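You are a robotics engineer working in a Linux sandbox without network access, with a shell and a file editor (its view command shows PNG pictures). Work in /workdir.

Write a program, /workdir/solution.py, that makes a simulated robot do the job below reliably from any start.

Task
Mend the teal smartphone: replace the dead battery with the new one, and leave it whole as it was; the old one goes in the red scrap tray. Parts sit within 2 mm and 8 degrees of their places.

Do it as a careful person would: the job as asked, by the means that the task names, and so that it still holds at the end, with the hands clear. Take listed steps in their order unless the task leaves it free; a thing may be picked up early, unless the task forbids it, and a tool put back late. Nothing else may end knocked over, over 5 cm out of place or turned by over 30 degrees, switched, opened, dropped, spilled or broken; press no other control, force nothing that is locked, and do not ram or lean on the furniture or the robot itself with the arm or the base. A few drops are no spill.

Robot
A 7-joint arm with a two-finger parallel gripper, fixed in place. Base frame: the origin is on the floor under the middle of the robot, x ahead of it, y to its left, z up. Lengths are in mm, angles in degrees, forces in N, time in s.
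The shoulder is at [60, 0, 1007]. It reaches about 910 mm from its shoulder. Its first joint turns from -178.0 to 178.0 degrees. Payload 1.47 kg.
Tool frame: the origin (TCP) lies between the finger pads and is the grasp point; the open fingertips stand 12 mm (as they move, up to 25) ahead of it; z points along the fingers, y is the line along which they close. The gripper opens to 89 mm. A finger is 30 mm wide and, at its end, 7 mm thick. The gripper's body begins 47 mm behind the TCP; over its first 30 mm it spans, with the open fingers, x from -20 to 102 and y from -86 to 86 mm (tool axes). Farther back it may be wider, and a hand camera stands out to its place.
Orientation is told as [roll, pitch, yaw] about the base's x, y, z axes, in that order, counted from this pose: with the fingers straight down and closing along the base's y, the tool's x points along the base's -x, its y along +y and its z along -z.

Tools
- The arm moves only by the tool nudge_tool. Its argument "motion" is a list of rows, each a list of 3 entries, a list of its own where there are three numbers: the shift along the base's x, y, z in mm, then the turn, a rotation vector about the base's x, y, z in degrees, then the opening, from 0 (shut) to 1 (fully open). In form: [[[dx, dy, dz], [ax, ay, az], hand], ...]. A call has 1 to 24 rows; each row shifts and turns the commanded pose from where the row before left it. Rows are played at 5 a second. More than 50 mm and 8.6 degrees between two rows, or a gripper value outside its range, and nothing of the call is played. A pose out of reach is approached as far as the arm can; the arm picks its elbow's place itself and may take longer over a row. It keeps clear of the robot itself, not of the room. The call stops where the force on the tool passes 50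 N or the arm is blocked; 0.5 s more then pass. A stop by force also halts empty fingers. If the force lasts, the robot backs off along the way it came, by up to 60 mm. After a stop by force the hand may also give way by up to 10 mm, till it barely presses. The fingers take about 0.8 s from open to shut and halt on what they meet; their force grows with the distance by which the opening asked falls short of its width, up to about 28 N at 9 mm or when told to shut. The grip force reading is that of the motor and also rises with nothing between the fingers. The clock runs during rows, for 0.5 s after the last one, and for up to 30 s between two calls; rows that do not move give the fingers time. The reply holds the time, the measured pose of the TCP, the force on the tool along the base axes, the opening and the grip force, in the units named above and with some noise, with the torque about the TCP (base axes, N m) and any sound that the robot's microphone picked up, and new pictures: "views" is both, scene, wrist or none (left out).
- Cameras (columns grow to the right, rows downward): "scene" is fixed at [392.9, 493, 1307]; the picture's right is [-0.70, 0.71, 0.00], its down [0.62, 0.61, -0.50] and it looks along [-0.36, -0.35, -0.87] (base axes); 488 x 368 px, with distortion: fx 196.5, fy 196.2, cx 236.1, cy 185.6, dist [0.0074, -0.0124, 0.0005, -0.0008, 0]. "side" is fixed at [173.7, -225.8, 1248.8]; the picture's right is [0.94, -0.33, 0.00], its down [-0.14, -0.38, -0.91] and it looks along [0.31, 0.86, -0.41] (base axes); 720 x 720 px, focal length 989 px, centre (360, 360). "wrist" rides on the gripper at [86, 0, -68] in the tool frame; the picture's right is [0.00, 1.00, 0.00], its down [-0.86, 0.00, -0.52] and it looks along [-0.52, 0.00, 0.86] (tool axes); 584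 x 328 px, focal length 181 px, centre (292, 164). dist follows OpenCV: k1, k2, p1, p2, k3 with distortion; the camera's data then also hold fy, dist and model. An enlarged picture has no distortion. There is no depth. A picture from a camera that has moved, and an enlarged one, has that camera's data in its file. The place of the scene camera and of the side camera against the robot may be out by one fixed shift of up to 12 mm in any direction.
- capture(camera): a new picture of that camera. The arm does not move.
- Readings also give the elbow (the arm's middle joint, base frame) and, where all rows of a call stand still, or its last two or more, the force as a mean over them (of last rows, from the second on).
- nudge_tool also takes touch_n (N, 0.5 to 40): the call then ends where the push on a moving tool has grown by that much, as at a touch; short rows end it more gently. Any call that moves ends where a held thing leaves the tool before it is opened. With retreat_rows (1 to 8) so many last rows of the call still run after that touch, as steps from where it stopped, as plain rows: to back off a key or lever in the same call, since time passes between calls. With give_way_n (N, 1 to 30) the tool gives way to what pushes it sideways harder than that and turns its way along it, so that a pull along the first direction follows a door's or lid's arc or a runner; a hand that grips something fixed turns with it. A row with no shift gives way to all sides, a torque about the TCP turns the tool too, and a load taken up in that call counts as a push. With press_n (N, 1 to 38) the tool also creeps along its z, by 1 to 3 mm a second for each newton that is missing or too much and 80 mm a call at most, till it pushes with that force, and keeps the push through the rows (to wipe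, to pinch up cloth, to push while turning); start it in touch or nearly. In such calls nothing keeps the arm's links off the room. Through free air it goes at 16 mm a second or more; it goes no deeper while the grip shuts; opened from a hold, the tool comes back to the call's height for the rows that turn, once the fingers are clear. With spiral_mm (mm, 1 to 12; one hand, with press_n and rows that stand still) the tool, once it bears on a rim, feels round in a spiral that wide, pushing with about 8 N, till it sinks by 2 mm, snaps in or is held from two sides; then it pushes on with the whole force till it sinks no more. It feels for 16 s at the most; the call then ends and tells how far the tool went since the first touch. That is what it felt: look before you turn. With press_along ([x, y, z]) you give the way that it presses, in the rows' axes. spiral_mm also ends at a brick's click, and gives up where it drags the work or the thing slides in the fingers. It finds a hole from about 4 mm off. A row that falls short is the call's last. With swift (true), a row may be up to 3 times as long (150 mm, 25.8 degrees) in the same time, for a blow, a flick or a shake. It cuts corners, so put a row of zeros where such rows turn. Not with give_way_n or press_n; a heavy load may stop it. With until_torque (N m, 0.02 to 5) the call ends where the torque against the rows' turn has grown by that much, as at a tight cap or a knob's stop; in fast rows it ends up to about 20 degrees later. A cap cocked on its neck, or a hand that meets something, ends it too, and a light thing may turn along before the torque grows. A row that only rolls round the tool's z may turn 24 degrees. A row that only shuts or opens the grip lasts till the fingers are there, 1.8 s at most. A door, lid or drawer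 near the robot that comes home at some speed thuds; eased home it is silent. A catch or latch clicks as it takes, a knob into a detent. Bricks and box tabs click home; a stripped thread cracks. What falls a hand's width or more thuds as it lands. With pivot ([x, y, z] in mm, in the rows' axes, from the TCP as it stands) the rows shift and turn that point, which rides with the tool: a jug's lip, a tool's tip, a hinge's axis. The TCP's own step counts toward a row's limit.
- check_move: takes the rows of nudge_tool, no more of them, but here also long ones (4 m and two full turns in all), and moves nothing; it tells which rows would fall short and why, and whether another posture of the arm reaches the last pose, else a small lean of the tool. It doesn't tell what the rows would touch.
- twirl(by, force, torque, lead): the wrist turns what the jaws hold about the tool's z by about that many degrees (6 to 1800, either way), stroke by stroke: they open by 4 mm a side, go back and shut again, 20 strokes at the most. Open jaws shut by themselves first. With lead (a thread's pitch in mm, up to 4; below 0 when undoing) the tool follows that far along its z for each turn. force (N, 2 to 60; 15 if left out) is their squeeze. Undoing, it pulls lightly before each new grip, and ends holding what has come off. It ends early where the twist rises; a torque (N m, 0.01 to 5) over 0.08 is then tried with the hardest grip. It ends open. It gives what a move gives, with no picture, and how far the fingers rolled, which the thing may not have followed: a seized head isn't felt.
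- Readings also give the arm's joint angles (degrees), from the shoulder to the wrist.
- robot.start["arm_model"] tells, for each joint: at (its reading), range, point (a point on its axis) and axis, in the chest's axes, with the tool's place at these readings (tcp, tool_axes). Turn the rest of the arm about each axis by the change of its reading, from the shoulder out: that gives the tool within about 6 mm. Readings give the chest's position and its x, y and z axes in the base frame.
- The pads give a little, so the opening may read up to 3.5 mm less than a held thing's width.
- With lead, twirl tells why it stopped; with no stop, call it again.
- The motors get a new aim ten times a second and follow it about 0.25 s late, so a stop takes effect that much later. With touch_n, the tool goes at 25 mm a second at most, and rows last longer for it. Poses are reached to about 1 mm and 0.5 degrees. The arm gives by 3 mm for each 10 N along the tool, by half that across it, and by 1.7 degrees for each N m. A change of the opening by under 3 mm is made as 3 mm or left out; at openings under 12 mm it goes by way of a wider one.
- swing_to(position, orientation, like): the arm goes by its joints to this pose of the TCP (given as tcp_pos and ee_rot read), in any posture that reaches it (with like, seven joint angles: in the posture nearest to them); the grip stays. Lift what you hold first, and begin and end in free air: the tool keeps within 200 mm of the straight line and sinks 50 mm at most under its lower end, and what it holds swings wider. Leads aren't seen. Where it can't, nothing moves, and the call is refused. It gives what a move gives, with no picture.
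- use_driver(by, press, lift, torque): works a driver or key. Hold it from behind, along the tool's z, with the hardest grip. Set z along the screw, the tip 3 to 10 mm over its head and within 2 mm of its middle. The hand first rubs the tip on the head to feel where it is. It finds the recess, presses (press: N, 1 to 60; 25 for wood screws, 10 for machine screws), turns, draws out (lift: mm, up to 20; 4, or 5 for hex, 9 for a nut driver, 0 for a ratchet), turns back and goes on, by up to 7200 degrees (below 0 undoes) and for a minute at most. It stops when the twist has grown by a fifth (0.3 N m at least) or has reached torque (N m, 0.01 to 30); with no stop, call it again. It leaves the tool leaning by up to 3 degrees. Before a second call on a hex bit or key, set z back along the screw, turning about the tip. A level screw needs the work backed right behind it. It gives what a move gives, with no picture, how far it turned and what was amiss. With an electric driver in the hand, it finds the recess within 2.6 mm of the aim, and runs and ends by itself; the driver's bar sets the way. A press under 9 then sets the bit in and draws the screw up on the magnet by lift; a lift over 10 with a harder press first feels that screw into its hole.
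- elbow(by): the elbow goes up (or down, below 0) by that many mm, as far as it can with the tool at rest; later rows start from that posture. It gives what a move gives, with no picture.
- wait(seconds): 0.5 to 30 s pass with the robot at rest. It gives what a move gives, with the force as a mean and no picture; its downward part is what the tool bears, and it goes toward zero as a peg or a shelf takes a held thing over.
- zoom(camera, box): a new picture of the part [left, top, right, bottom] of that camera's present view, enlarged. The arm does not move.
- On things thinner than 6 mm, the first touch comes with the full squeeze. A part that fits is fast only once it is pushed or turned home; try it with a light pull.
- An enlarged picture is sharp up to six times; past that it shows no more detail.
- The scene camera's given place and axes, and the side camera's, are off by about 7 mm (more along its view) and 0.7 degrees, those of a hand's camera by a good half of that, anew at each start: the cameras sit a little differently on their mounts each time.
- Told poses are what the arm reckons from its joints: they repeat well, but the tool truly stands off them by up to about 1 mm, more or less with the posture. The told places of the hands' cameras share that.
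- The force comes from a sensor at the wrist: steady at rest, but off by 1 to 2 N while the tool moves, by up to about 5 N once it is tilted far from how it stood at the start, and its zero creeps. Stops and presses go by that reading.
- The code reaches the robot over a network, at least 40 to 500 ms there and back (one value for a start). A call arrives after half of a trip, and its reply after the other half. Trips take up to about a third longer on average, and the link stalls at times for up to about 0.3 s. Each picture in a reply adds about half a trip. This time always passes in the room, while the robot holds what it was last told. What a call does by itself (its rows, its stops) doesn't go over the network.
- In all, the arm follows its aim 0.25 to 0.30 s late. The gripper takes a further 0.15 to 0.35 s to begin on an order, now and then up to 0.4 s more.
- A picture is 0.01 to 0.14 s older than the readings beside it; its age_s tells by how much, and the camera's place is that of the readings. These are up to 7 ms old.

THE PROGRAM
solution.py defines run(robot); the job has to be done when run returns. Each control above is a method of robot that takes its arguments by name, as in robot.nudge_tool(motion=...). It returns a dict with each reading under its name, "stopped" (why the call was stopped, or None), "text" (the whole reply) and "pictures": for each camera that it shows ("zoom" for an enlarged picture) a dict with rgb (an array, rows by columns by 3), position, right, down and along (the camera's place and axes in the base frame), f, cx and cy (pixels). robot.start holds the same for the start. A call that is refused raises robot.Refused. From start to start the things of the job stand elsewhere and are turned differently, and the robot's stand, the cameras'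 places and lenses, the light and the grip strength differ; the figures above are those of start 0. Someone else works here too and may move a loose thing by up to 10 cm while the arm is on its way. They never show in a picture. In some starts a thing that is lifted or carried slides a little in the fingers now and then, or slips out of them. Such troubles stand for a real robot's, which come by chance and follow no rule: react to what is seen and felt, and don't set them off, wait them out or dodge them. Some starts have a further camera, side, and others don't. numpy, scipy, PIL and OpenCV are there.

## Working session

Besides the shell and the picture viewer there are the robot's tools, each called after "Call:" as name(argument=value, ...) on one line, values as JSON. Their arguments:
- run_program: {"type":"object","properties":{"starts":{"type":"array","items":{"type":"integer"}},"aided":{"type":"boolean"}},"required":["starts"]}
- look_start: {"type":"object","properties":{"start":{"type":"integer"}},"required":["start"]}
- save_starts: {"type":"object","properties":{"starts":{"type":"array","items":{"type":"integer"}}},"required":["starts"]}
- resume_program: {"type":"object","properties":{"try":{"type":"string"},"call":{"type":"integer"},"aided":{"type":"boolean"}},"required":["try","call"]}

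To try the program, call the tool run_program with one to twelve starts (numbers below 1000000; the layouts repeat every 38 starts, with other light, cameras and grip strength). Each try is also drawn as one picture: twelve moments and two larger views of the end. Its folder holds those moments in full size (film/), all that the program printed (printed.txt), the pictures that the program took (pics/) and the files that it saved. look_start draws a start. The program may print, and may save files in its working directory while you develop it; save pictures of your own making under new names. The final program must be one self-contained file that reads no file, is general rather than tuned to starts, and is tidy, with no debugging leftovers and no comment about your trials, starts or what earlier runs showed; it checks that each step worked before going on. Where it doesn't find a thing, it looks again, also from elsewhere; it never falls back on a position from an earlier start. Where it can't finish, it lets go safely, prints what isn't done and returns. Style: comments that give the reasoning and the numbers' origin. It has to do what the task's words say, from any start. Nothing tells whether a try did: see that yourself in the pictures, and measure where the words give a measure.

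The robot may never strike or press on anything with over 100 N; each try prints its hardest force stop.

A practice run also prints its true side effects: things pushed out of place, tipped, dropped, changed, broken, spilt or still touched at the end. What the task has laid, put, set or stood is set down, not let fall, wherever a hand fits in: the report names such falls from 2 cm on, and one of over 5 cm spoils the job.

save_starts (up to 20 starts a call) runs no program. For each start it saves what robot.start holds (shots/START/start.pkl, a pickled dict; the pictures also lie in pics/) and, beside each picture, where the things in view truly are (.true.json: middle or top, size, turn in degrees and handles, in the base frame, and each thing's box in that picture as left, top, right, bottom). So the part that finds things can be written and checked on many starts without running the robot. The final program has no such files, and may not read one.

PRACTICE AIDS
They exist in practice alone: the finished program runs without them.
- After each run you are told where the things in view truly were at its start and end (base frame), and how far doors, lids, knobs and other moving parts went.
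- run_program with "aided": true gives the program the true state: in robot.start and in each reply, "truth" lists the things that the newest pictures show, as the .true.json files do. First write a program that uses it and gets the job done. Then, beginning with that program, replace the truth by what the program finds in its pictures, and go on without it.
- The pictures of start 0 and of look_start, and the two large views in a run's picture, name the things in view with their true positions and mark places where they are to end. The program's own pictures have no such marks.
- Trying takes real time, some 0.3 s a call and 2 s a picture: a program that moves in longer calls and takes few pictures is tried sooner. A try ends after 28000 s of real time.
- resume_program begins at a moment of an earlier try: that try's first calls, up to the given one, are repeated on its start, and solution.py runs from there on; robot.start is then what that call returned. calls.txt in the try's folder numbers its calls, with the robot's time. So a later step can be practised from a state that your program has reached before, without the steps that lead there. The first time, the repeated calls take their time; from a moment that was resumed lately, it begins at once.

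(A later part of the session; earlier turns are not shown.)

```bash
cd /workdir && cp -r src src_v6 && cat src/30_vision.py src/40_arm.py src/45_holds.py
```

```text
# --------------------------------------------------------------------------
# Seeing. Colour patches say roughly where a thing is; fitting its edges in an
# enlarged picture then gives its pose to one or two tenths of a millimetre.
#
# A fit's "share" is the part of the edges that it finds in place. The right pose
# gives 0.7 to 1, less where the thing is partly hidden; chance gives up to 0.5.
# --------------------------------------------------------------------------

BLUR = 0.22     # no edge is sharper than this: the parts' own are rounded

# How far a guess may be off: along x, y, z, then about them.
RESTING = (5, 5, 0.15, 0.2, 0.2, 4)     # on a support of known height
LYING = (5, 5, 4, 0.3, 0.3, 4)          # level, on a support of unknown height
ANYHOW = (6, 6, 8, 10, 10, 6)
HELD = (0.5, 2, 0.7, 1, 0.5, 0.7)       # the jaws centre and square it, but it may slide
BOLTED = (1, 1, 0.3, 0.1, 0.1, 0.25)    # off only by the arm's own error

# A fit makes up for some 15 degrees, so these cover all slants up to the steepest.
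STEEPEST = 62
SLANTS = [apply(spin(way), (slant, 0, 0))
          for slant, step in ((20, 60), (45, 45)) for way in range(0, 360, step)]


def camera_pose(picture):
    T = pose(picture["position"])
    axes = np.column_stack([picture[key] for key in ("right", "down", "along")])
    T[:3, :3] = Rotation.from_matrix(axes).as_matrix()
    return T


class View:
    """A picture with the pose of its camera."""

    def __init__(self, picture, at, gains=np.ones(3)):
        # Clipping after the balance keeps burnt-out white white.
        self.rgb = np.minimum(picture["rgb"] * gains, 255 * gains.min()).astype(np.float32)
        self.pose = at
        self.eye = at[:3, 3]
        self.focal = picture["f"]
        self.centre = np.array([picture["cx"], picture["cy"]])

    def sample(self, points):
        """The colours at a grid of points in space, and which of them are in the picture."""
        p = apply(inv(self.pose), points)
        q = p[..., :2] / np.maximum(p[..., 2:], 1e-3) * self.focal + self.centre - 0.5
        seen = ((q >= 0) & (q <= np.array(self.rgb.shape[1::-1]) - 1)).all(-1) & (p[..., 2] > 0)
        q = (q * seen[..., None]).astype(np.float32)
        return cv2.remap(self.rgb, q[..., 0], q[..., 1], cv2.INTER_LINEAR), seen

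    def colour_maps(self, points):
        """For each of the COLOURS, which of these points have it."""
        rgb, seen = self.sample(points)
        hue, saturation, value = cv2.split(cv2.cvtColor(rgb, cv2.COLOR_RGB2HSV))
        return {name: (seen & (abs(wrap(hue - middle)) <= spread) & (value >= least)
                       & (saturation >= low) & (saturation <= high)).astype(np.float32)
                for name, (middle, spread, low, high, least) in COLOURS.items()}


def differs(before, now, points):
    """Which points of a grid differ between two views from one place, by more than a shift
    of one cell and 15 grey levels (over three times the grain) can explain."""
    (a, in_a), (b, in_b) = before.sample(points), now.sample(points)
    beyond = [np.maximum(p - cv2.dilate(q, None), cv2.erode(q, None) - p)
              for p, q in ((a, b), (b, a))]
    return (np.max(beyond, axis=(0, 3)) > 15) & in_a & in_b


def grid(T, radius, cell):
    """Points on the square of that half width around a frame's origin, in its plane."""
    s = np.arange(-math.ceil(radius / cell), math.ceil(radius / cell) + 1) * cell
    x, y = np.meshgrid(s, s)
    return apply(T, np.dstack([x, y, 0 * x]))


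def stamp(x, y, width, length, yaw, radius, cell):
    """A rectangle with soft borders, turned by yaw about the middle of a small grid."""
    p = grid(level((0, 0, 0), -yaw), radius, cell)
    inside = np.array([width, length]) / 2 - abs(p[..., :2] - (x, y))
    return np.clip(inside / cell + 0.5, 0, 1).prod(-1).astype(np.float32)


def search(view, thing, centre, radius, heights, count, slants=((0, 0, 0),)):
    """The poses near a point, best first, at which the picture has the thing's colours:
    so many for each of these heights and slants."""
    extent = max(math.hypot(abs(x) + w / 2, abs(y) + l / 2) for _, x, y, w, l, _ in thing.patches)
    # Steps of a thirtieth of its length and of 6 degrees leave it within a fit's reach.
    cell, yaws = max(max(thing.size) / 30, radius / 120), np.arange(0, thing.period, 6)
    kernels = {}
    for colour, *shape, weight in thing.patches:
        # Turned by half a turn, since a convolution turns it back.
        patch = np.array([stamp(*shape, yaw + 180, extent, cell) for yaw in yaws])
        kernels[colour] = kernels.get(colour, 0) + weight * patch / patch.sum((1, 2), keepdims=True)
    found, rim = [], math.ceil(extent / cell)
    for z, slant in product(heights, slants):
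        middle = np.array([*centre[:2], z])
        points = grid(pose(middle, slant), radius + extent, cell)
        maps = view.colour_maps(points)
        scores = sum(signal.fftconvolve(maps[colour][None], kernel, "valid", axes=(1, 2))
                     for colour, kernel in kernels.items())
        points = points[rim:-rim, rim:-rim]
        top = scores.max(0) * (np.linalg.norm(points - middle, axis=-1) <= radius)
        for _ in range(count):
            i = np.unravel_index(top.argmax(), top.shape)
            if top[i] > 0.25:               # a quarter of a perfect likeness
                yaw = yaws[scores[:, i[0], i[1]].argmax()]
                found.append((top[i], pose(points[i], slant) @ spin(yaw)))
            top[np.linalg.norm(points - points[i], axis=-1) < extent / 2] = 0
    return [T for _, T in sorted(found, key=lambda f: -f[0])]


def silhouette(edges, T, eye):
    """Where edges show from the eye: a wall that faces it shows down to its foot. Returns
    points on the outline, the directions across and along it, and how far to trust each
    point: a wall's foot lies in shadow and seems up to 0.4 mm off."""
    out, up = edges[:, 3:5] @ T[:3, :2].T, T[:3, 2]
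    wall, fillet = edges[:, 5:6], edges[:, 6:7]
    along = np.cross(up, out)
    p = apply(T, edges[:, :3]) - fillet * (out + up)
    foot = (((eye - p) * out).sum(1, keepdims=True) > fillet) * np.maximum(wall - 2 * fillet, 0)
    p -= foot * up
    across = unit(np.cross(eye - p, along))
    across *= np.sign((across * out).sum(1, keepdims=True))
    return p + fillet * across, across, along, np.where(foot[:, 0] > 1.5, 0.1, 1)


def match(view, points, across, along, mixes, reach, pixel):
    """For each outline point, the offset (mm) and height of the best colour step within reach."""
    ds = max(0.8 * pixel, reach / 10, BLUR) / 2
    s = np.arange(-int(reach / ds) - 5, int(reach / ds) + 6) * ds
    profile, seen = 0, True
    for a in (-0.5, 0, 0.5):
        rgb, inside = view.sample((points + a * along)[:, None] + s[:, None] * across[:, None])
        profile = profile + (rgb * mixes[:, None]).sum(2) / 3
        seen = seen & inside.all(1)
    # Scaled by sigma * sqrt(2 pi), the derivative's peak is the height of the step.
    drop = -ndimage.gaussian_filter1d(profile, 2, axis=1, order=1) * 5
    inner, at = drop[:, 1:-1], s[1:-1]
    peaks = (inner >= drop[:, :-2]) & (inner > drop[:, 2:]) & (abs(at) <= reach)
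    merit = peaks * inner * np.exp(-0.5 * (at / reach) ** 2)
    # A parabola through the peak and its neighbours places it between the samples.
    k, i = merit.argmax(1) + 1, np.arange(len(points))
    before, peak, after = drop[i, k - 1], drop[i, k], drop[i, k + 1]
    between = 0.5 * (before - after) / np.minimum(before - 2 * peak + after, -1e-6)
    return s[k] + ds * np.clip(between, -1, 1), peak * (merit.max(1) > 0) * seen


def fit(view, edges, guess, spread, reach=4.0):
    """The pose near a guess that lays the edges on the picture's, and the share that it
    lays there. spread: how far off the guess may be, along and about its own axes."""
    T, prior = guess, np.array(spread, float) ** -2
    pixel = np.linalg.norm(apply(guess, edges[:, :3]) - view.eye, axis=1).mean() / view.focal
    doubt = max(0.3, pixel)         # of one edge point
    # The reach shrinks to a tenth over six rounds, but not below two pixels.
    for reach in np.maximum(reach * 0.62 ** np.arange(6), max(0.6, 2 * pixel)):
        points, across, along, trust = silhouette(edges, T, view.eye)
        offset, step = match(view, points, across, along, edges[:, 7:], reach, pixel)
        normal = across @ T[:3, :3]
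        J = np.hstack([normal, np.radians(np.cross(apply(inv(T), points), normal))])
        moved, x = numbers(inv(guess) @ T), np.zeros(6)
        for scale in np.maximum(reach / np.arange(1, 5), max(0.12, pixel / 2)):
            # Steps under 4 grey levels are grain. Stray matches lose weight round by round.
            w = trust * np.clip((step - 4) / 10, 0, 1) / (1 + ((offset - J @ x) / scale) ** 2) ** 2
            w /= doubt ** 2
            x = np.linalg.solve(J.T @ (J * w[:, None]) + np.diag(prior),
                                J.T @ (w * offset) - prior * moved)
        T = T @ pose(x[:3], x[3:])
    return T, np.mean((step > 7) & (abs(offset - J @ x) < doubt))


def best(fits):
    """Of (pose, share) pairs, the one with the largest share."""
    return max(fits, key=lambda f: f[1], default=(None, 0))


def recognise(view, thing, guesses, spread):
    """The best fit from these guesses, each in every quarter turn that looks different."""
    return best(fit(view, thing.edges, T @ spin(turn), spread, 6)
                for T in guesses for turn in range(0, thing.period, 90))


class Sighting(NamedTuple):
    pose: np.ndarray
    share: float
    look: Thing         # the part with its face up or down
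    spread: tuple       # the freedom that the fit had
    eye: np.ndarray     # where it was seen from


def sightings(view, part, centre, radius, floor):
    """Fair fits of a part near a point: flat or aslant, on the floor or on something as
    high as the battery rest, the tray or the phone."""
    found, heights = [], floor + np.array([0, 12, 24, 35])
    for look in part.looks:
        flats = search(view, look, centre, radius, heights + part.size[2], 1)[:3]
        aslant = replace(look, patches=[*look.patches, *look.mirrored])
        slants = search(view, aslant, centre, radius, heights[1:], 1, SLANTS)[:12]
        guesses = chain(product(flats, [LYING]), product(flats + slants, [ANYHOW]))
        for (guess, spread), turn in product(guesses, range(0, look.period, 90)):
            T, share = fit(view, look.edges, guess @ spin(turn), spread, 6)
            found.append(Sighting(T, share, look, spread, view.eye))
    return [seen for seen in found if seen.share > 0.4]


def borne_out(seen, view):
    """A sighting checked in a second view. A look-alike of another size, or a slant taken
    the wrong way, agrees with one view only; a true pose with both, to within 3 or 4 mm."""
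    T, share = fit(view, seen.look.edges, seen.pose, seen.spread)
    corners = seen.look.corners()
    apart = np.linalg.norm(apply(seen.pose, corners) - apply(T, corners), axis=1).max()
    # Each view is good to 0.5 mm across its line of sight and to 2.5 mm along it.
    rays = unit(T[:3, 3] - np.array([seen.eye, view.eye]))
    a, b = (np.eye(3) - (1 - (0.5 / 2.5) ** 2) * np.outer(ray, ray) for ray in rays)
    mean = seen.pose @ pose(turn=turn_of(inv(seen.pose) @ T) / 2)
    mean[:3, 3] = np.linalg.solve(a + b, a @ seen.pose[:3, 3] + b @ T[:3, 3])
    agreed = share * math.exp(-(apart / 6) ** 4)
    return seen._replace(pose=mean, share=(seen.share + agreed) / 2)


# --------------------------------------------------------------------------
# The arm. The "hand" is the tool's frame turned so that it reads like a part:
# origin at the TCP, x along the jaws' travel, y toward the camera, z up.
# --------------------------------------------------------------------------

FULL_GAP = 88.9             # finger_gap with the jaws fully open
FINGER_HALF_WIDTH = 15
FINGER_PLAY = 4.5           # between each open finger and the part: over twice what a pose is off
SHOULDER = (60, 0, 0)       # from the chest, by the data sheet
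FARTHEST = 910              # of the TCP from the shoulder, by the data sheet
WRIST = 247                 # by the arm's model, the wrist is this far behind the TCP
WRIST_OFFSET = 76           # and this far beside the tool's axis
REACH = 640                 # of the wrist from the shoulder; the arm is stretched at 649 mm
NEUTRAL = 455               # with the hand this far out and high up, the upper arm stands upright
SLIDING_FORCE = 6           # twice what a part without clips needs to slide into its seat
STILL = (np.zeros(3), np.zeros(3))


class Setback(Exception):
    """A step has not worked. It may be tried again."""


def finger_reach(gap):
    """How far the fingertips stand ahead of the TCP. The fingers swing on 55 mm
    links, which gives the data sheet's 12 mm when open and 25 mm when shut."""
    return math.sqrt(55 ** 2 - (gap / 2 - 9) ** 2) - 29.7


@lru_cache
def hand_points(gap):
    """Points on the outside of the hand, from the data sheet and pictures of it: fingertips,
    the fingers' thin ends and thick parts, then links, body, camera and wrist."""
    side, tip = gap / 2, -finger_reach(gap)
    right = [*product(side + np.array([0, 3.5, 7]), range(-15, 16, 5), [tip]),
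             *product(side + np.array([0, 7]), (-15, 15), tip + np.array([4, 8])),
             *product(side + np.array([0, 7, 14]), (-15, 0, 15),
                      tip + np.array([12, 16, 20, 25, 32, 40])),
             (side + 48, 0, 55), (50, -22, 45), (50, 32, 45), (18, -58, 80), (15, 102, 65),
             *product([50], (-50, 50), (200, 290))]
    return np.vstack([right, np.multiply(right, (-1, 1, 1))])


class Arm:
    """Moves, touches and pictures, with the robot's last readings."""

    def __init__(self, robot):
        self.robot = robot
        self.snapped = False
        self.note(robot.start)
        self.opening = min(1.0, self.gap / FULL_GAP)
        self.held, self.width = None, 0     # the part in the fingers and its width between them
        self.fallen = set()                 # parts that may have come to lie any way
        self.tare = self.force
        self.shoulder = np.add(robot.start["chest position"], SHOULDER)
        self.lens = robot.start["pictures"]["wrist"]
        self.camera = inv(self.hand) @ camera_pose(self.lens)   # on the hand; calibrated later
        self.gains = np.ones(3)                                 # white balance

    def note(self, reply):
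        tool = pose(reply["tcp_pos"])
        tool[:3, :3] = Rotation.from_euler("xyz", reply["ee_rot"], degrees=True).as_matrix()
        self.hand = tool @ spin(90)
        self.gap = reply["finger_gap"]
        self.force = np.array(reply.get("mean force", reply["wrist_force"]))
        self.joints = np.array(reply["joint angles"])
        self.snapped |= "snap" in str(reply.get("heard"))

    def play(self, steps, **options):
        """Plays (shift, turn) steps, 24 to a call. False if the arm was stopped on the way."""
        rows = [[list(map(float, d)), list(map(float, w)), self.opening] for d, w in steps]
        for first in range(0, len(rows), 24):
            reply = self.robot.nudge_tool(motion=rows[first:first + 24], **options)
            self.note(reply)
            if self.held and (not self.fits(self.width) or "left the tool" in reply["text"]):
                self.fallen.add(self.held)
                self.set_gap(self.width + 2 * FINGER_PLAY)      # it may still hang by a corner
                raise Setback("it slipped out of the fingers")
            if "out of reach" in reply["text"]:
                raise Setback("the arm does not reach that far")
            if reply["stopped"]:
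                return False
        return True

    def fits(self, width):
        """Whether the jaws stand at this width. The pads give by up to 3.5 mm."""
        return -4 < self.gap - width < 2.5

    def bearing(self, T):
        x, y = T[:2, 3] - self.shoulder[:2]
        return math.degrees(math.atan2(y, x))

    def out(self, bearing, distance, z):
        """The point at this bearing and level distance from the shoulder, and at this height."""
        return apply(level((*self.shoulder[:2], z), bearing), (distance, 0, 0))

    def distance(self, points):
        return np.linalg.norm(points[..., :2] - self.shoulder[:2], axis=-1)

    def last_joint(self, hand):
        """About the angle of the last joint with the hand at a pose."""
        return wrap(self.bearing(hand) - yaw_of(hand) - 90)

    def overreach(self, hand, shifts=0):
        """How far the wrist is beyond its reach with the hand at a pose, or at shifts of it."""
        x, y, z = np.moveaxis(apply(inv(hand), self.shoulder - shifts), -1, 0)
        return np.hypot(np.hypot(x, y) - WRIST_OFFSET, z - WRIST) - REACH

    def reaches(self, hand):
        """The wrist cannot lean the hand outward by over 40 degrees, and past a slope of 62
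        its housing would come down to the things on the bench. Near its own column the arm
        has to fold up and may change its posture."""
        outward = (inv(spin(self.bearing(hand))) @ hand)[0, 2]
        return (self.overreach(hand) < 0 and self.distance(apply(hand, WRIST * UP)) > 230
                and abs(self.last_joint(hand)) < 150
                and outward < math.sin(math.radians(40)) and slope_of(hand) < 62)

    def move(self, goal, step=40.0, rest=1, **options):
        """A straight move in rows of up to this step and 8 degrees (8.6 are allowed). It turns
        the way round that keeps the last joint in its range."""
        start = self.hand
        yaw = wrap(yaw_of(goal) - yaw_of(start))
        roll = self.joints[6] + wrap(self.bearing(goal) - self.bearing(start)) - yaw
        yaw += roll - wrap(roll)
        lean = turn_of(inv(spin(yaw) @ start) @ goal)
        way = goal[:3, 3] - start[:3, 3]
        n = math.ceil(max(np.linalg.norm(way) / step, (abs(yaw) + np.linalg.norm(lean)) / 8, 1))
        path = [spin(yaw * k / n) @ start @ pose(turn=lean * k / n) for k in range(n + 1)]
        steps = [(way / n, turn_of(b @ inv(a))) for a, b in zip(path, path[1:])]
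        return self.play(steps + [STILL] * rest, **options)

    def go(self, goal, step=40.0):
        """A move through free air, to the pose or as near to it as is within reach."""
        inward = apply(spin(self.bearing(goal @ pose(WRIST * UP))), (-1, 0, 0))
        if not self.move(shifted(goal, max(self.overreach(goal), 0) * inward), step):
            raise Setback("the arm was stopped on its way")

    def untwist(self):
        """Brings the elbow back over the line from shoulder to hand. It wanders as the hand
        turns, and from far out it may whip round when the hand nears the robot. Each swing
        takes back 30 degrees at most, which keeps the (upright) hand within about 10 mm."""
        for _ in range(6):
            q = self.joints
            if abs(q[2]) < 10:
                return
            upright = (self.bearing(self.hand), q[1] * math.cos(math.radians(q[2])), 0, q[3], 0,
                       q[5], self.last_joint(self.hand))
            like = q + (upright - q) * min(1, 30 / abs(q[2]))
            tool = Rotation.from_matrix((self.hand @ spin(-90))[:3, :3])
            try:
                self.note(self.robot.swing_to(
                    position=self.hand[:3, 3].tolist(), like=like.tolist(),
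                    orientation=tool.as_euler("xyz", degrees=True).tolist()))
            except self.robot.Refused:
                return

    def rise(self, z, step=40.0):
        if self.hand[2, 3] < z - 2:
            self.go(at_height(self.hand, z), step)

    def feel(self, goal, step):
        """Moves toward a goal in steps of this size; True if it meets something first. The
        force reading wavers by 1 to 2 N in motion, so a touch counts when it comes twice."""
        for _ in range(8):
            before = self.hand[:3, 3]
            if self.move(goal, step, rest=0, touch_n=2.5):
                return False
            if np.linalg.norm(self.hand[:3, 3] - before) < 1:
                break
            step = 1
        return True

    def settle(self, goal, tolerance):
        """Homes in on a pose. The joints move in steps that are up to 1 mm at the hand,
        so correcting the whole error at once would overshoot."""
        for _ in range(6):
            error, turn = goal[:3, 3] - self.hand[:3, 3], turn_of(goal @ inv(self.hand))
            if (abs(error) <= tolerance).all() and np.linalg.norm(turn) < 0.3:
                return
            self.play([(0.65 * error, 0.65 * turn)])

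    def push(self, force, lowest, highest):
        """Pushes down with up to this force, until a clip snaps or the TCP is at its lowest,
        but only lightly above the highest. Returns the height reached, with the load taken off.

        The arm gives 3 mm per 10 N along the tool and 1.5 mm across it. Following most of
        the side force lets a part slide down its chamfers and leaves it unstrained."""

        def step(load, dz):
            self.play([((*0.12 * load[:2], dz), np.zeros(3)), STILL, STILL])

        self.snapped = False
        for _ in range(40):
            load = self.force - self.tare
            limit = force if self.hand[2, 3] < highest else SLIDING_FORCE
            if load[2] >= limit or self.snapped or self.hand[2, 3] <= lowest:
                break
            step(load, -np.clip((limit - load[2]) / 4, 1, 2) if load[2] > 3 else -1)
        height = self.hand[2, 3]
        for _ in range(20):
            load = self.force - self.tare
            if load[2] < 2.5:
                break
            step(load, np.clip(load[2] / 3.5, 1, 5))
        return height

    def zero_force(self):
        self.play([STILL] * 2)
        self.tare = self.force

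    def set_gap(self, gap):
        self.held = None
        self.opening = float(np.clip(gap / FULL_GAP, 0, 1))
        self.play([STILL] * 2)

    def wide_view(self):
        picture = self.robot.capture(camera="wrist")["pictures"]["wrist"]
        return View(picture, self.hand @ self.camera, self.gains)

    def close_view(self, points):
        """The closest picture (six times at most) that holds these points."""
        size = np.array(self.lens["rgb"].shape[1::-1])
        p = apply(inv(self.hand @ self.camera), points)
        q = p[:, :2] / np.maximum(p[:, 2:], 1) * self.lens["f"]
        q = np.clip(q + (self.lens["cx"], self.lens["cy"]), 0, size)
        half = size * np.clip((np.ptp(q, axis=0) / size).max(), 1 / 6, 1) / 2
        middle = np.clip((q.min(0) + q.max(0)) / 2, half, size - half)
        box = [int(round(b)) for b in (*(middle - half), *(middle + half))]
        picture = self.robot.zoom(camera="wrist", box=box)["pictures"]["zoom"]
        return View(picture, self.hand @ self.camera, self.gains)


# --------------------------------------------------------------------------
# Ways to hold a part. Only the usual hold fits into the phone; the others are
# for a part that has slipped or been moved to where the usual one has no room.
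# --------------------------------------------------------------------------

FINGER_ROOM = 13    # beside a part: a finger's play and its thickness
SECOND_PICK = 4     # what it counts against a hold that the part has to be taken again
TIP_LEAN = 60       # a face-down part is taken with the hand leaned this far one way,
TIP_TURN = 110      # and put down 20 degrees past upright, with the hand leaned the other way


@dataclass(eq=False)
class Hold:
    hand: np.ndarray    # in the part's frame
    width: float        # between the jaws
    turn: int = 0       # of the jaws' line against the part's x
    cost: float = 0     # 0 for the usual hold; the others need a second pick


def hold_on(part, turn, lean, along):
    """The hold with the hand so turned and leaned, at that place (-1 to 1) along the part.
    Upright fingers may stand out over its end; of leaned ones only a corner takes it."""
    width, length = part.size[:2]
    middle = 0
    if turn % 180:
        width, length, middle = length + part.tab, width, part.tab / 2
    offset = along * (0.375 * length + (0 if lean else 8))
    leaned = pose(turn=(lean, 0, 0))
    lowest = apply(leaned, (0, -FINGER_HALF_WIDTH * np.sign(lean), -finger_reach(width)))
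    hand = level((0, middle, 0), turn) @ shifted(leaned, (0, offset, -part.depth) - lowest)
    usual = (turn, lean, along) == (0, part.lean, 0)
    return Hold(hand, width, turn, 0 if usual else SECOND_PICK + abs(lean) / 60 + abs(along) / 2)


def unlike(hand, other):
    """About how far (mm) the fingers of two hand poses are apart, either way round."""
    between = inv(hand) @ other
    return np.linalg.norm(between[:3, 3]) + slope_of(between) / 3 + 40 * (1 - abs(between[0, 0]))


def usual_hold(part):
    return hold_on(part, 0, part.lean, 0)


def all_holds(part):
    ways = product(range(0, 360, 90), range(-45, 61, 15), (0, -0.5, 0.5, -1, 1))
    holds = [hold_on(part, *way) for way in ways]
    return [hold for hold in holds if hold.width + 2 * FINGER_PLAY <= FULL_GAP]


def tipping_holds(part):
    """Holds at either end, by which a part can be stood on its other end. They save a pick."""
    turns = (180, 0) if part.size[1] > part.size[0] else (90, 270)
    return [replace(hold_on(part, turn, TIP_LEAN, -1), cost=-SECOND_PICK) for turn in turns]


def tipped(part, hold):
    """The pose in which a face-down part is let go so that it falls over onto its back, in
    the frame that it then has. The hand's camera stays 10 mm above the floor."""
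    on_end = pose((0, -max(part.size) / 3, 0), (-TIP_TURN, 0, 0))
    T = spin(hold.turn + 180) @ on_end @ spin(-hold.turn)
    lowest = min(apply(T, part.corners())[:, 2].min(),
                 apply(T @ hold.hand, hand_points(hold.width))[:, 2].min() - CLUTTER)
    return shifted(T, -(lowest + part.size[2]) * UP)
```

```bash
cd /workdir && sed -n 1,420p src/50_job.py
```

```text
# --------------------------------------------------------------------------
# The job.
# --------------------------------------------------------------------------

HOVER = 50              # TCP over the phone's top when empty: leaned fingers clear it by 20 mm
HIGH = 140              # from there the camera sees half the mat, and the hand has room to swing
CARRY = 5               # a carried part's underside over the phone's top: 44 mm over the mat
BACK = 30               # parts are put no farther back than this, to keep the hand off the leaflet
SEARCH_RADIUS = 330     # around the phone: out to the mat's corners
MAP_RADIUS = 280        # of the map around the phone; the mat is 510 mm wide
MAP_CELL = 2            # finer than the fingers' play
TRIES = 12              # for each step; a fallen part may take many to lie right again

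# Hand poses (see Job.beside) that show the whole mat, each past other sides of the things on it.
LOOKOUTS = [(70, 45, HIGH, 0), (170, -30, HIGH, 0), (30, -110, HIGH, 0), (130, 20, HIGH, -90)]

# Where to aim, off the seat's middle, while a part does not go in: by about its play there.
AIMS = [(0, 0, 0), (0, 0.8, 0), (0, -0.8, 0), (0.8, 0, 0), (-0.8, 0, 0)]


class Job:
    def __init__(self, robot):
        self.robot = robot
        self.arm = Arm(robot)
        self.phone = None       # the phone's frame
        self.tray = None
        self.views = []         # of the last survey
        self.views_before = []  # and of the one before the last pick
        self.green = None       # a map of where the mat was seen bare
        self.off_mat = None     # and of what lies beyond its border
        self.places = {}        # where each part's upper side was last known to be
        self.face_down = set()
        self.hold = None        # how the held part was taken
        self.grip = None        # its pose in the hand
        self.failed = []        # hand poses at which taking it has not worked

    @property
    def top(self):
        return self.phone[2, 3]

    @property
    def mat(self):
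        return self.top - PHONE_HEIGHT

    @property
    def hard_to_get(self):
        """Whether two holds have failed before the one that is being tried."""
        return len(self.failed) > 2

    def seat(self, part):
        return self.phone @ pose(part.seat)

    def gate(self, part):
        return self.seat(part) @ level(*part.gate)

    def beside(self, x, y, z, yaw=0):
        """A pose in the phone's frame, with x counted toward the robot."""
        side = np.sign(apply(inv(self.phone), self.arm.shoulder)[0])
        return self.phone @ level((side * x, y, z), yaw)

    # ---- Getting to know the bench ----

    def phone_likes(self, view, count):
        """What looks most like the phone, as far out as the arm can work."""
        return search(view, PHONE, self.arm.shoulder, 850, [BENCH + PHONE_HEIGHT], count)

    def spot_phone(self):
        """Looks for the phone from where the hand is. The leaflet's drawings have its colour,
        but no mat around them and not its size, so each candidate's edges are checked."""
        arm = self.arm
        for rough in self.phone_likes(arm.wide_view(), 3):
            view = arm.close_view(apply(rough, COVER.corners(30)))
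            heights = rough[2, 3] + np.arange(-60, 61, 20)      # its size tells its height
            guesses = search(view, COVER, rough[:3, 3], 90, heights, 1)[:3]
            T, share = recognise(view, COVER, guesses, (8, 8, 20, 0.5, 0.5, 5))
            if share > 0.6:
                return flat(T)
        return None

    def find_phone(self):
        """Finds the phone, takes the hand there, and balances the camera's colours on the mat."""
        arm = self.arm
        arm.set_gap(FULL_GAP)
        self.phone = self.spot_phone()
        if self.phone is None:
            # Look again toward what the fixed camera takes for the phone, then to either side.
            scene = self.robot.capture(camera="scene")["pictures"]["scene"]
            hints = self.phone_likes(View(scene, camera_pose(scene)), 1)
            ahead = arm.bearing(hints[0] if hints else arm.hand)
            for bearing in ahead + np.array([0, -15, 15, -35]):
                arm.go(level(arm.out(bearing, 400, arm.hand[2, 3]), yaw_of(arm.hand)))
                self.phone = self.spot_phone()
                if self.phone is not None:
                    break
            else:
                raise Setback("the phone is not to be seen")
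        # Come in high, over the phone's lower end and the robot's side, away from the leaflet.
        arm.go(level((*self.beside(80, -40, 0)[:2, 3], arm.hand[2, 3]), yaw_of(arm.hand)))
        # Most of the ring from 100 to 130 mm around the phone is bare mat.
        points = grid(at_height(self.phone, self.mat), 130, 4)
        rgb, seen = self.look_out(0).sample(points)
        ring = seen & (np.linalg.norm(points - points.mean((0, 1)), axis=-1) > 100)
        greener = rgb[..., 1] / (rgb[..., [0, 2]].mean(-1) + 1)
        mat = ring & (greener > np.median(greener[ring]))
        arm.gains = arm.gains * MAT_RGB / np.median(rgb[mat], axis=0)

    def look_out(self, k):
        """The view from one of the lookouts. An arm that is twisted by nearly a quarter turn
        can only be got round where its first and third joints are in line."""
        arm = self.arm
        self.lift_hand()
        if abs(arm.joints[2]) > 70:
            point = arm.out(arm.bearing(self.phone), NEUTRAL, self.top + HIGH)
            arm.go(level(point, yaw_of(self.phone)))
            arm.untwist()
        arm.go(self.beside(*LOOKOUTS[k]))
        arm.untwist()
        return arm.wide_view()

    def lift_hand(self):
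        """Takes the empty hand up, sets it upright and opens its fingers out of the picture."""
        arm = self.arm
        arm.rise(self.top + HOVER)
        if slope_of(arm.hand) > 5:
            with suppress(Setback):         # a twisted arm may be in its own way
                arm.go(flat(arm.hand))
        if arm.gap < FULL_GAP - 3:
            arm.set_gap(FULL_GAP)

    def calibrate(self):
        """The camera sits several mm off its told place. Views of the cover with the hand
        turned and shifted give all of that error but its height; a touch gives the height."""
        arm, hands, seen = self.arm, [], []
        for x, y, yaw in ((0, -45, 0), (0, 0, -45), (0, 0, 45), (25, 0, 0), (0, 0, 0)):
            arm.go(self.beside(x, y, HOVER + 15, yaw))
            view = arm.close_view(apply(self.phone, COVER.corners(14)))
            heights = self.top + np.array([-10, 0, 10])
            guesses = search(view, COVER, self.phone[:3, 3], 25, heights, 1)
            T, share = recognise(view, COVER, guesses[:2], (8, 8, 15, 1, 1, 5))
            if share > 0.65:
                hands.append(arm.hand)
                seen.append(inv(view.pose) @ fit(view, COVER.edges, T, ANYHOW, 1)[0])
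        if len(seen) < 4:
            raise Setback("the cover is not to be made out from close by")
        top = self.touch(self.phone, 25)
        scatter = np.array([0.2, 0.2, 0.3, 0.12, 0.25, 0.2])    # of one fit, in mm and degrees

        def misfit(x):
            """How far each view disagrees with a camera and a phone pose, and how far the
            camera is turned against the half degree that its mount allows."""
            camera, phone = arm.camera @ pose(x[:3], x[3:6]), level((*x[6:8], top), x[8])
            errors = [numbers(inv(phone) @ hand @ camera @ T) for hand, T in zip(hands, seen)]
            return np.r_[np.ravel(errors / scatter), x[3:6] / 0.5]

        x = least_squares(misfit, np.r_[np.zeros(6), self.phone[:2, 3], yaw_of(self.phone)]).x
        if abs(misfit(x)).max() > 15:       # 3 mm or 3 degrees: a fit has taken the wrong edges
            raise Setback("the views of the cover disagree")
        arm.camera, self.phone = arm.camera @ pose(x[:3], x[3:6]), level((*x[6:8], top), x[8])
        self.places = {part: self.seat(part) for part in (COVER, COIL, BRACKET, DEAD_BATTERY)}

    def touch(self, T, doubt):
        """The height of the surface at a frame's origin, felt with the shut fingers. It may
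        be off by the doubt; the last 3 mm above where it should be are gone more slowly."""
        arm, reach = self.arm, finger_reach(0)
        arm.go(at_height(T, max(T[2, 3] + reach + doubt, self.top + HOVER - 10)))
        arm.set_gap(0)
        arm.zero_force()
        if not (arm.feel(shifted(T, (reach + 3) * UP), 2.5)
                or arm.feel(shifted(T, (reach - doubt) * UP), 1.5)):
            raise Setback("there is nothing to be felt where the part should be")
        return arm.hand[2, 3] - reach

    # ---- Finding things ----

    def over(self, T, hands):
        """Hand poses at hovering height: these poses in a part's frame, in each quarter turn."""
        return [at_height(flat(T) @ spin(turn) @ hand, self.top + HOVER)
                for hand in hands for turn in (0, -90, 90, 180)]

    def viewpoints(self, part, T):
        """Hand poses to see a part from, first those from which the least of it is hidden. The
        hand is shifted rather than leaned: leaned, it throws the elbow about on long ways."""
        camera, corners = self.arm.camera, apply(T, part.corners(5))
        ahead = (usual_hold(part).hand @ camera - camera)[1, 3]

        def hidden(hand):
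            """Only the lowest quarter of a line of sight is as low as the fixture."""
            points = np.linspace(corners, (hand @ camera)[:3, 3], 48)[1:12].reshape(-1, 3)
            return np.maximum(self.ground(points, 0) - points[:, 2], 0).sum() // 10

        return sorted(self.over(T, [pose((x, ahead, 0)) for x in (0, -45, 45)]), key=hidden)

    def hover(self, part, hands, away_from=(0, 0, 0)):
        """Takes the hand to the first of these poses that is within reach, clear of the leaflet,
        and has the camera where it is wanted; if there is none, to one nearer the robot."""
        arm = self.arm
        self.lift_hand()
        if abs(arm.joints[2]) > 35:         # the elbow has wandered; it is put right up there
            self.look_out(0)
        for nearer, hand in product(range(0, 200, 20), hands):
            hand = shifted(hand, apply(spin(arm.bearing(hand)), (-nearer, 0, 0)))
            # At this height, eyes 55 mm apart see a part from sides some 20 degrees apart.
            apart = math.dist((hand @ arm.camera)[:3, 3], away_from) > 55
            if apart and self.clash(hand, part.size[0], self.green) == 0:
                arm.go(hand)
                return
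        raise Setback("the hand cannot get over it")

    def measure(self, part, look, guess):
        """A part's exact pose near a close guess, seen with the arm as it is to take it. The
        short reach keeps to the right edges, the long one copes with 2 mm and 8 degrees."""
        self.hover(part, self.over(guess, [usual_hold(part).hand]))
        view = self.arm.close_view(apply(guess, part.corners(14)))
        return best(fit(view, look.edges, guess, RESTING, reach) for reach in (1.5, 4))

    def merit(self, part, seen):
        """What speaks for a sighting. Edges that only the part's other side has count as half
        found. Slanted poses have more freedom to fit by chance; large turns are less likely."""
        known = len(seen.look.edges) / max(len(look.edges) for look in part.looks)
        last = self.places.get(part, seen.pose)
        turned = abs(wrap(yaw_of(seen.pose) - yaw_of(last), seen.look.period))
        handicap = 0.05 * (seen.spread == ANYHOW) + turned / 3000       # enough to break a tie
        return known * seen.share + (1 - known) / 2 - handicap

    def sight(self, part, guess):
        """Makes out a part near a guess, however it lies, from two sides. None if not there."""
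        merit = partial(self.merit, part)

        def possible(found):
            return [seen for seen in found if self.may_lie_at(part, seen.pose)]

        def look(radius):
            view = self.arm.close_view(apply(guess, part.corners(radius)))
            return view, possible(sightings(view, part, guess[:3, 3], radius, self.mat))

        for _ in range(3):          # until it is near the middle of the picture
            self.hover(part, self.viewpoints(part, guess))
            first, found = look(45)
            aim, guess = guess, max(found, key=merit).pose if found else guess
            if math.dist(aim[:2, 3], guess[:2, 3]) < 25:
                break
        self.hover(part, self.viewpoints(part, guess), away_from=first.eye)
        second, more = look(25 if found else 45)        # glare may have hidden it from one side
        pairs = chain(zip(found, repeat(second)), zip(more, repeat(first)))
        return max(possible(borne_out(*pair) for pair in pairs), key=merit, default=None)

    def may_lie_at(self, part, T):
        """Rules out the leaflet's drawings, and what is out of reach, in the air, or sunk into
        something. The clamps' jaws and the bench's white edge look like the bracket."""
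        middle, corners = T[:3, 3], apply(T, part.corners())
        x, y, _ = apply(inv(self.phone), middle)
        on_clamp = abs(x) < 12 and 55 < abs(y) < 85
        if part is BRACKET and (on_clamp or self.off_mat[self.cell(middle)]):
            return False
        floor, steepest = self.mat, STEEPEST
        if abs(x) < 27 and abs(y) < 60:
            # The open phone's deepest well, 8 mm, slants the narrowest part by 40 degrees.
            inside = (abs(apply(inv(self.phone), corners)[:, :2]) < (27, 60)).all(1)
            floor, steepest = np.where(inside, self.top - 8, self.mat), 40
        in_wall = -TRAY_WALL < self.outside_tray(middle) < 1 and middle[2] < self.tray[2, 3] - 3
        sunk = in_wall or (corners[:, 2] < floor - 6).any()     # a view is good to about 4 mm
        around = grid(flat(T), max(part.size) / 2 + 5, 4).reshape(-1, 3)
        highest = self.ground(around, CLUTTER).max() + 12       # another part adds 8 mm at most
        return (not sunk and corners[:, 2].min() < highest and slope_of(T) < steepest
                and y < LEAFLET + 20 and self.arm.distance(middle) < FARTHEST)

    def changes(self, part):
        """The three places of about a part's size that have changed most since the last pick.
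        Only at a thing's true height do all lookouts agree on it, so the votes are squared."""
        layers = np.array([self.map_points() + z * UP for z in range(4, 45, 8)])
        votes = np.mean([[differs(before, now, points) for points in layers]
                         for before, now in zip(self.views_before, self.views)], axis=0)
        blur = math.sqrt(part.size[0] * part.size[1]) / 3 / MAP_CELL
        score = ndimage.gaussian_filter(votes ** 2 * ~self.off_mat, (0, blur, blur))
        for _ in range(3):
            point = layers[np.unravel_index(score.argmax(), score.shape)]
            yield level(point, yaw_of(self.phone))
            score[np.linalg.norm((layers - point)[..., :2], axis=-1) < max(part.size) / 2] = 0

    def candidates(self, part):
        """Places to try: where it last was, where something has changed, then whatever looks
        like it from where the hand is and from each lookout."""
        views = (self.look_out(k) for k in range(len(LOOKOUTS)))
        if part in self.places:
            yield self.places[part]
            views = chain([self.arm.wide_view()], views)
            if self.views_before:
                yield from (T for T in self.changes(part) if self.may_lie_at(part, T))
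        heights = self.mat + part.size[2] + np.array([0, 16, 32])       # mat to open phone
        for view in views:
            for look in part.looks:
                found = search(view, look, self.phone[:3, 3], SEARCH_RADIUS, heights, 4)
                yield from [T for T in found if self.may_lie_at(part, T)][:4]

    def hunt(self, part):
        """The first clear sighting of a part. Failing that, the best of the fair ones near where
        it last was: it is moved or falls by 100 mm at most, and look-alikes are everywhere."""
        tried, fair = [], []
        for guess in self.candidates(part):
            if any(math.dist(guess[:2, 3], T[:2, 3]) < 15 for T in tried):
                continue
            tried.append(guess)
            with suppress(Setback):         # the arm does not get to every place
                if seen := self.sight(part, guess):
                    if seen.share > 0.68:
                        return seen
                    if math.dist(self.places.get(part, guess)[:2, 3], seen.pose[:2, 3]) < 120:
                        fair.append(seen)
        if best(fair)[1] < 0.52:
            raise Setback("it is not to be seen")
        return best(fair)

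    def locate(self, part):
        """Finds a part: with one look if it is as it was left, or else by a hunt."""
        last, share = self.places.get(part), 0
        if last is not None and part not in self.arm.fallen:
            T, share = self.measure(part, part.looks[part in self.face_down], last)
        if share < 0.65:
            T, _, look, *_ = self.hunt(part)
            # A part that looks the same both ways round is taken to have turned the lesser way.
            if last is not None and abs(wrap(yaw_of(T) - yaw_of(last))) > look.period / 2:
                T = T @ spin(180)
            if self.on_mat(part, T):
                T = at_height(flat(T), self.mat + part.size[2])
                self.arm.fallen.discard(part)
            T, _ = best([(T, 0.5), self.measure(part, look, T)])
            (self.face_down.discard if look is part else self.face_down.add)(part)
        self.places[part] = T
        return T

    def on_mat(self, part, T):
        """With an edge on the lowest thing here, the foot plate, a part's middle is 4 mm higher.
        The bracket's height may read that much too high, but it would also slant by 13 degrees."""
        doubt = 4.5 if part is BRACKET else 2.5
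        return (T[2, 3] < self.mat + part.size[2] + doubt and slope_of(T) < 6
                and self.outside_tray(T[:3, 3]) > 0)

    def see_tray(self, view):
        """Notes where the tray is, if over half of its rim shows."""
        guesses = search(view, TRAY, self.phone[:3, 3], SEARCH_RADIUS, [self.mat + TRAY.size[2]], 2)
        T, share = recognise(view, TRAY, guesses + [self.tray] * (self.tray is not None), RESTING)
        if share > 0.55:
            self.tray = T
        return share > 0.55

    def see_board(self):
        """The phone's frame as seen now: the arm's reckoning varies by 1 mm with its posture."""
        view = self.arm.close_view(apply(self.phone, list(product((-30, 30), (30, 60), [-4]))))
        T, share = fit(view, BOARD, self.phone, BOLTED, 1.5)
        return T if share > 0.4 else self.phone

    def see_grip(self, part):
        """Measures how the part sits in the fingers. Where it does not look as expected, it
        may have slid or swung further than a fit reaches, so such poses are tried too."""
        expected = self.arm.hand @ self.grip
        view = self.arm.close_view(apply(expected, part.corners(6)))
        T, share = fit(view, part.edges, expected, HELD, 1.5)
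        slides = [pose((0, y, z), (swing, 0, 0))
                  for y in (-5, 0, 5) for z in (0, -2.5) for swing in (-14, -7, 0, 7, 14)]
        if share < 0.8:
            other, better = best(fit(view, part.edges, expected @ s, HELD, 3) for s in slides)
            if better > share + 0.2:
                T, share = other, better
        if share > 0.4:         # the fingers hide a good part of it
            self.grip = inv(self.arm.hand) @ T
        return share > 0.4

    # ---- Room for the parts and the hand ----

    def map_points(self):
        return grid(at_height(self.phone, self.mat), MAP_RADIUS, MAP_CELL)

    def cell(self, points):
        """The map's index for these points."""
        x, y, _ = np.clip(apply(inv(self.phone), points).T, -MAP_RADIUS, MAP_RADIUS) + MAP_RADIUS
        return tuple(np.round(np.array([y, x]) / MAP_CELL).astype(int))

    def bare_mat(self, view):
        return ndimage.median_filter(view.colour_maps(self.map_points())["mat"], 3) > 0

    def survey(self):
        """Maps the mat: what one view finds hidden behind a thing, another shows.
        True if the tray was seen too."""
        self.views = [self.look_out(k) for k in range(3)]
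        self.green = np.any([self.bare_mat(view) for view in self.views], axis=0)
        # The floor may look green too; the mat is the green that adjoins the fixture.
        labels, _ = ndimage.label(self.green | self.area(self.phone, *np.add(FIXTURE[0][:2], 30)))
        mat = np.uint8(labels == labels[self.cell(self.phone[:3, 3])])
        whole = cv2.fillConvexPoly(0 * mat, cv2.convexHull(cv2.findNonZero(mat)), 1)
        self.off_mat = ~ndimage.binary_erosion(whole, iterations=2)
        return any(self.see_tray(view) for view in self.views)

    def area(self, T, width, length):
        """The map's cells under a rectangle around a frame's origin."""
        return (abs(apply(inv(T), self.map_points())[..., :2]) < (width / 2, length / 2)).all(-1)

    def outside_tray(self, points):
        """How far these points lie outside the tray's outline; below 0 if inside."""
        if self.tray is None:
            return math.inf
        return (abs(apply(inv(self.tray), points)[..., :2]) - np.divide(TRAY.size[:2], 2)).max(-1)

    def ground(self, points, loose):
        """How high the tray, the fixture and the leaflet stand under these points.
        Elsewhere there are loose things of the given heights."""
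        x, y, _ = apply(inv(self.phone), points).T
        outside = self.outside_tray(points)
        height = np.select([outside < -TRAY_WALL, outside < 1], [TRAY_FLOOR, TRAY.size[2]],
                           np.zeros(len(points)) + loose)
        for w, l, h in FIXTURE:
            height[(abs(x) < w / 2 + 0.5) & (abs(y) < l / 2 + 0.5)] = h
        return self.mat + np.maximum(height, (y - LEAFLET) / 0.7)

    def clash(self, hand, width, bare):
        """How badly the open hand would meet things at a pose: 0 if not at all, about 4
        with a fingertip's corner on something, 30 with a whole fingertip."""
        if not self.arm.reaches(hand):
            return math.inf
        points = apply(hand, hand_points(width + 2 * FINGER_PLAY))
        ground = self.ground(points, CLUTTER * ~bare[self.cell(points)])
```

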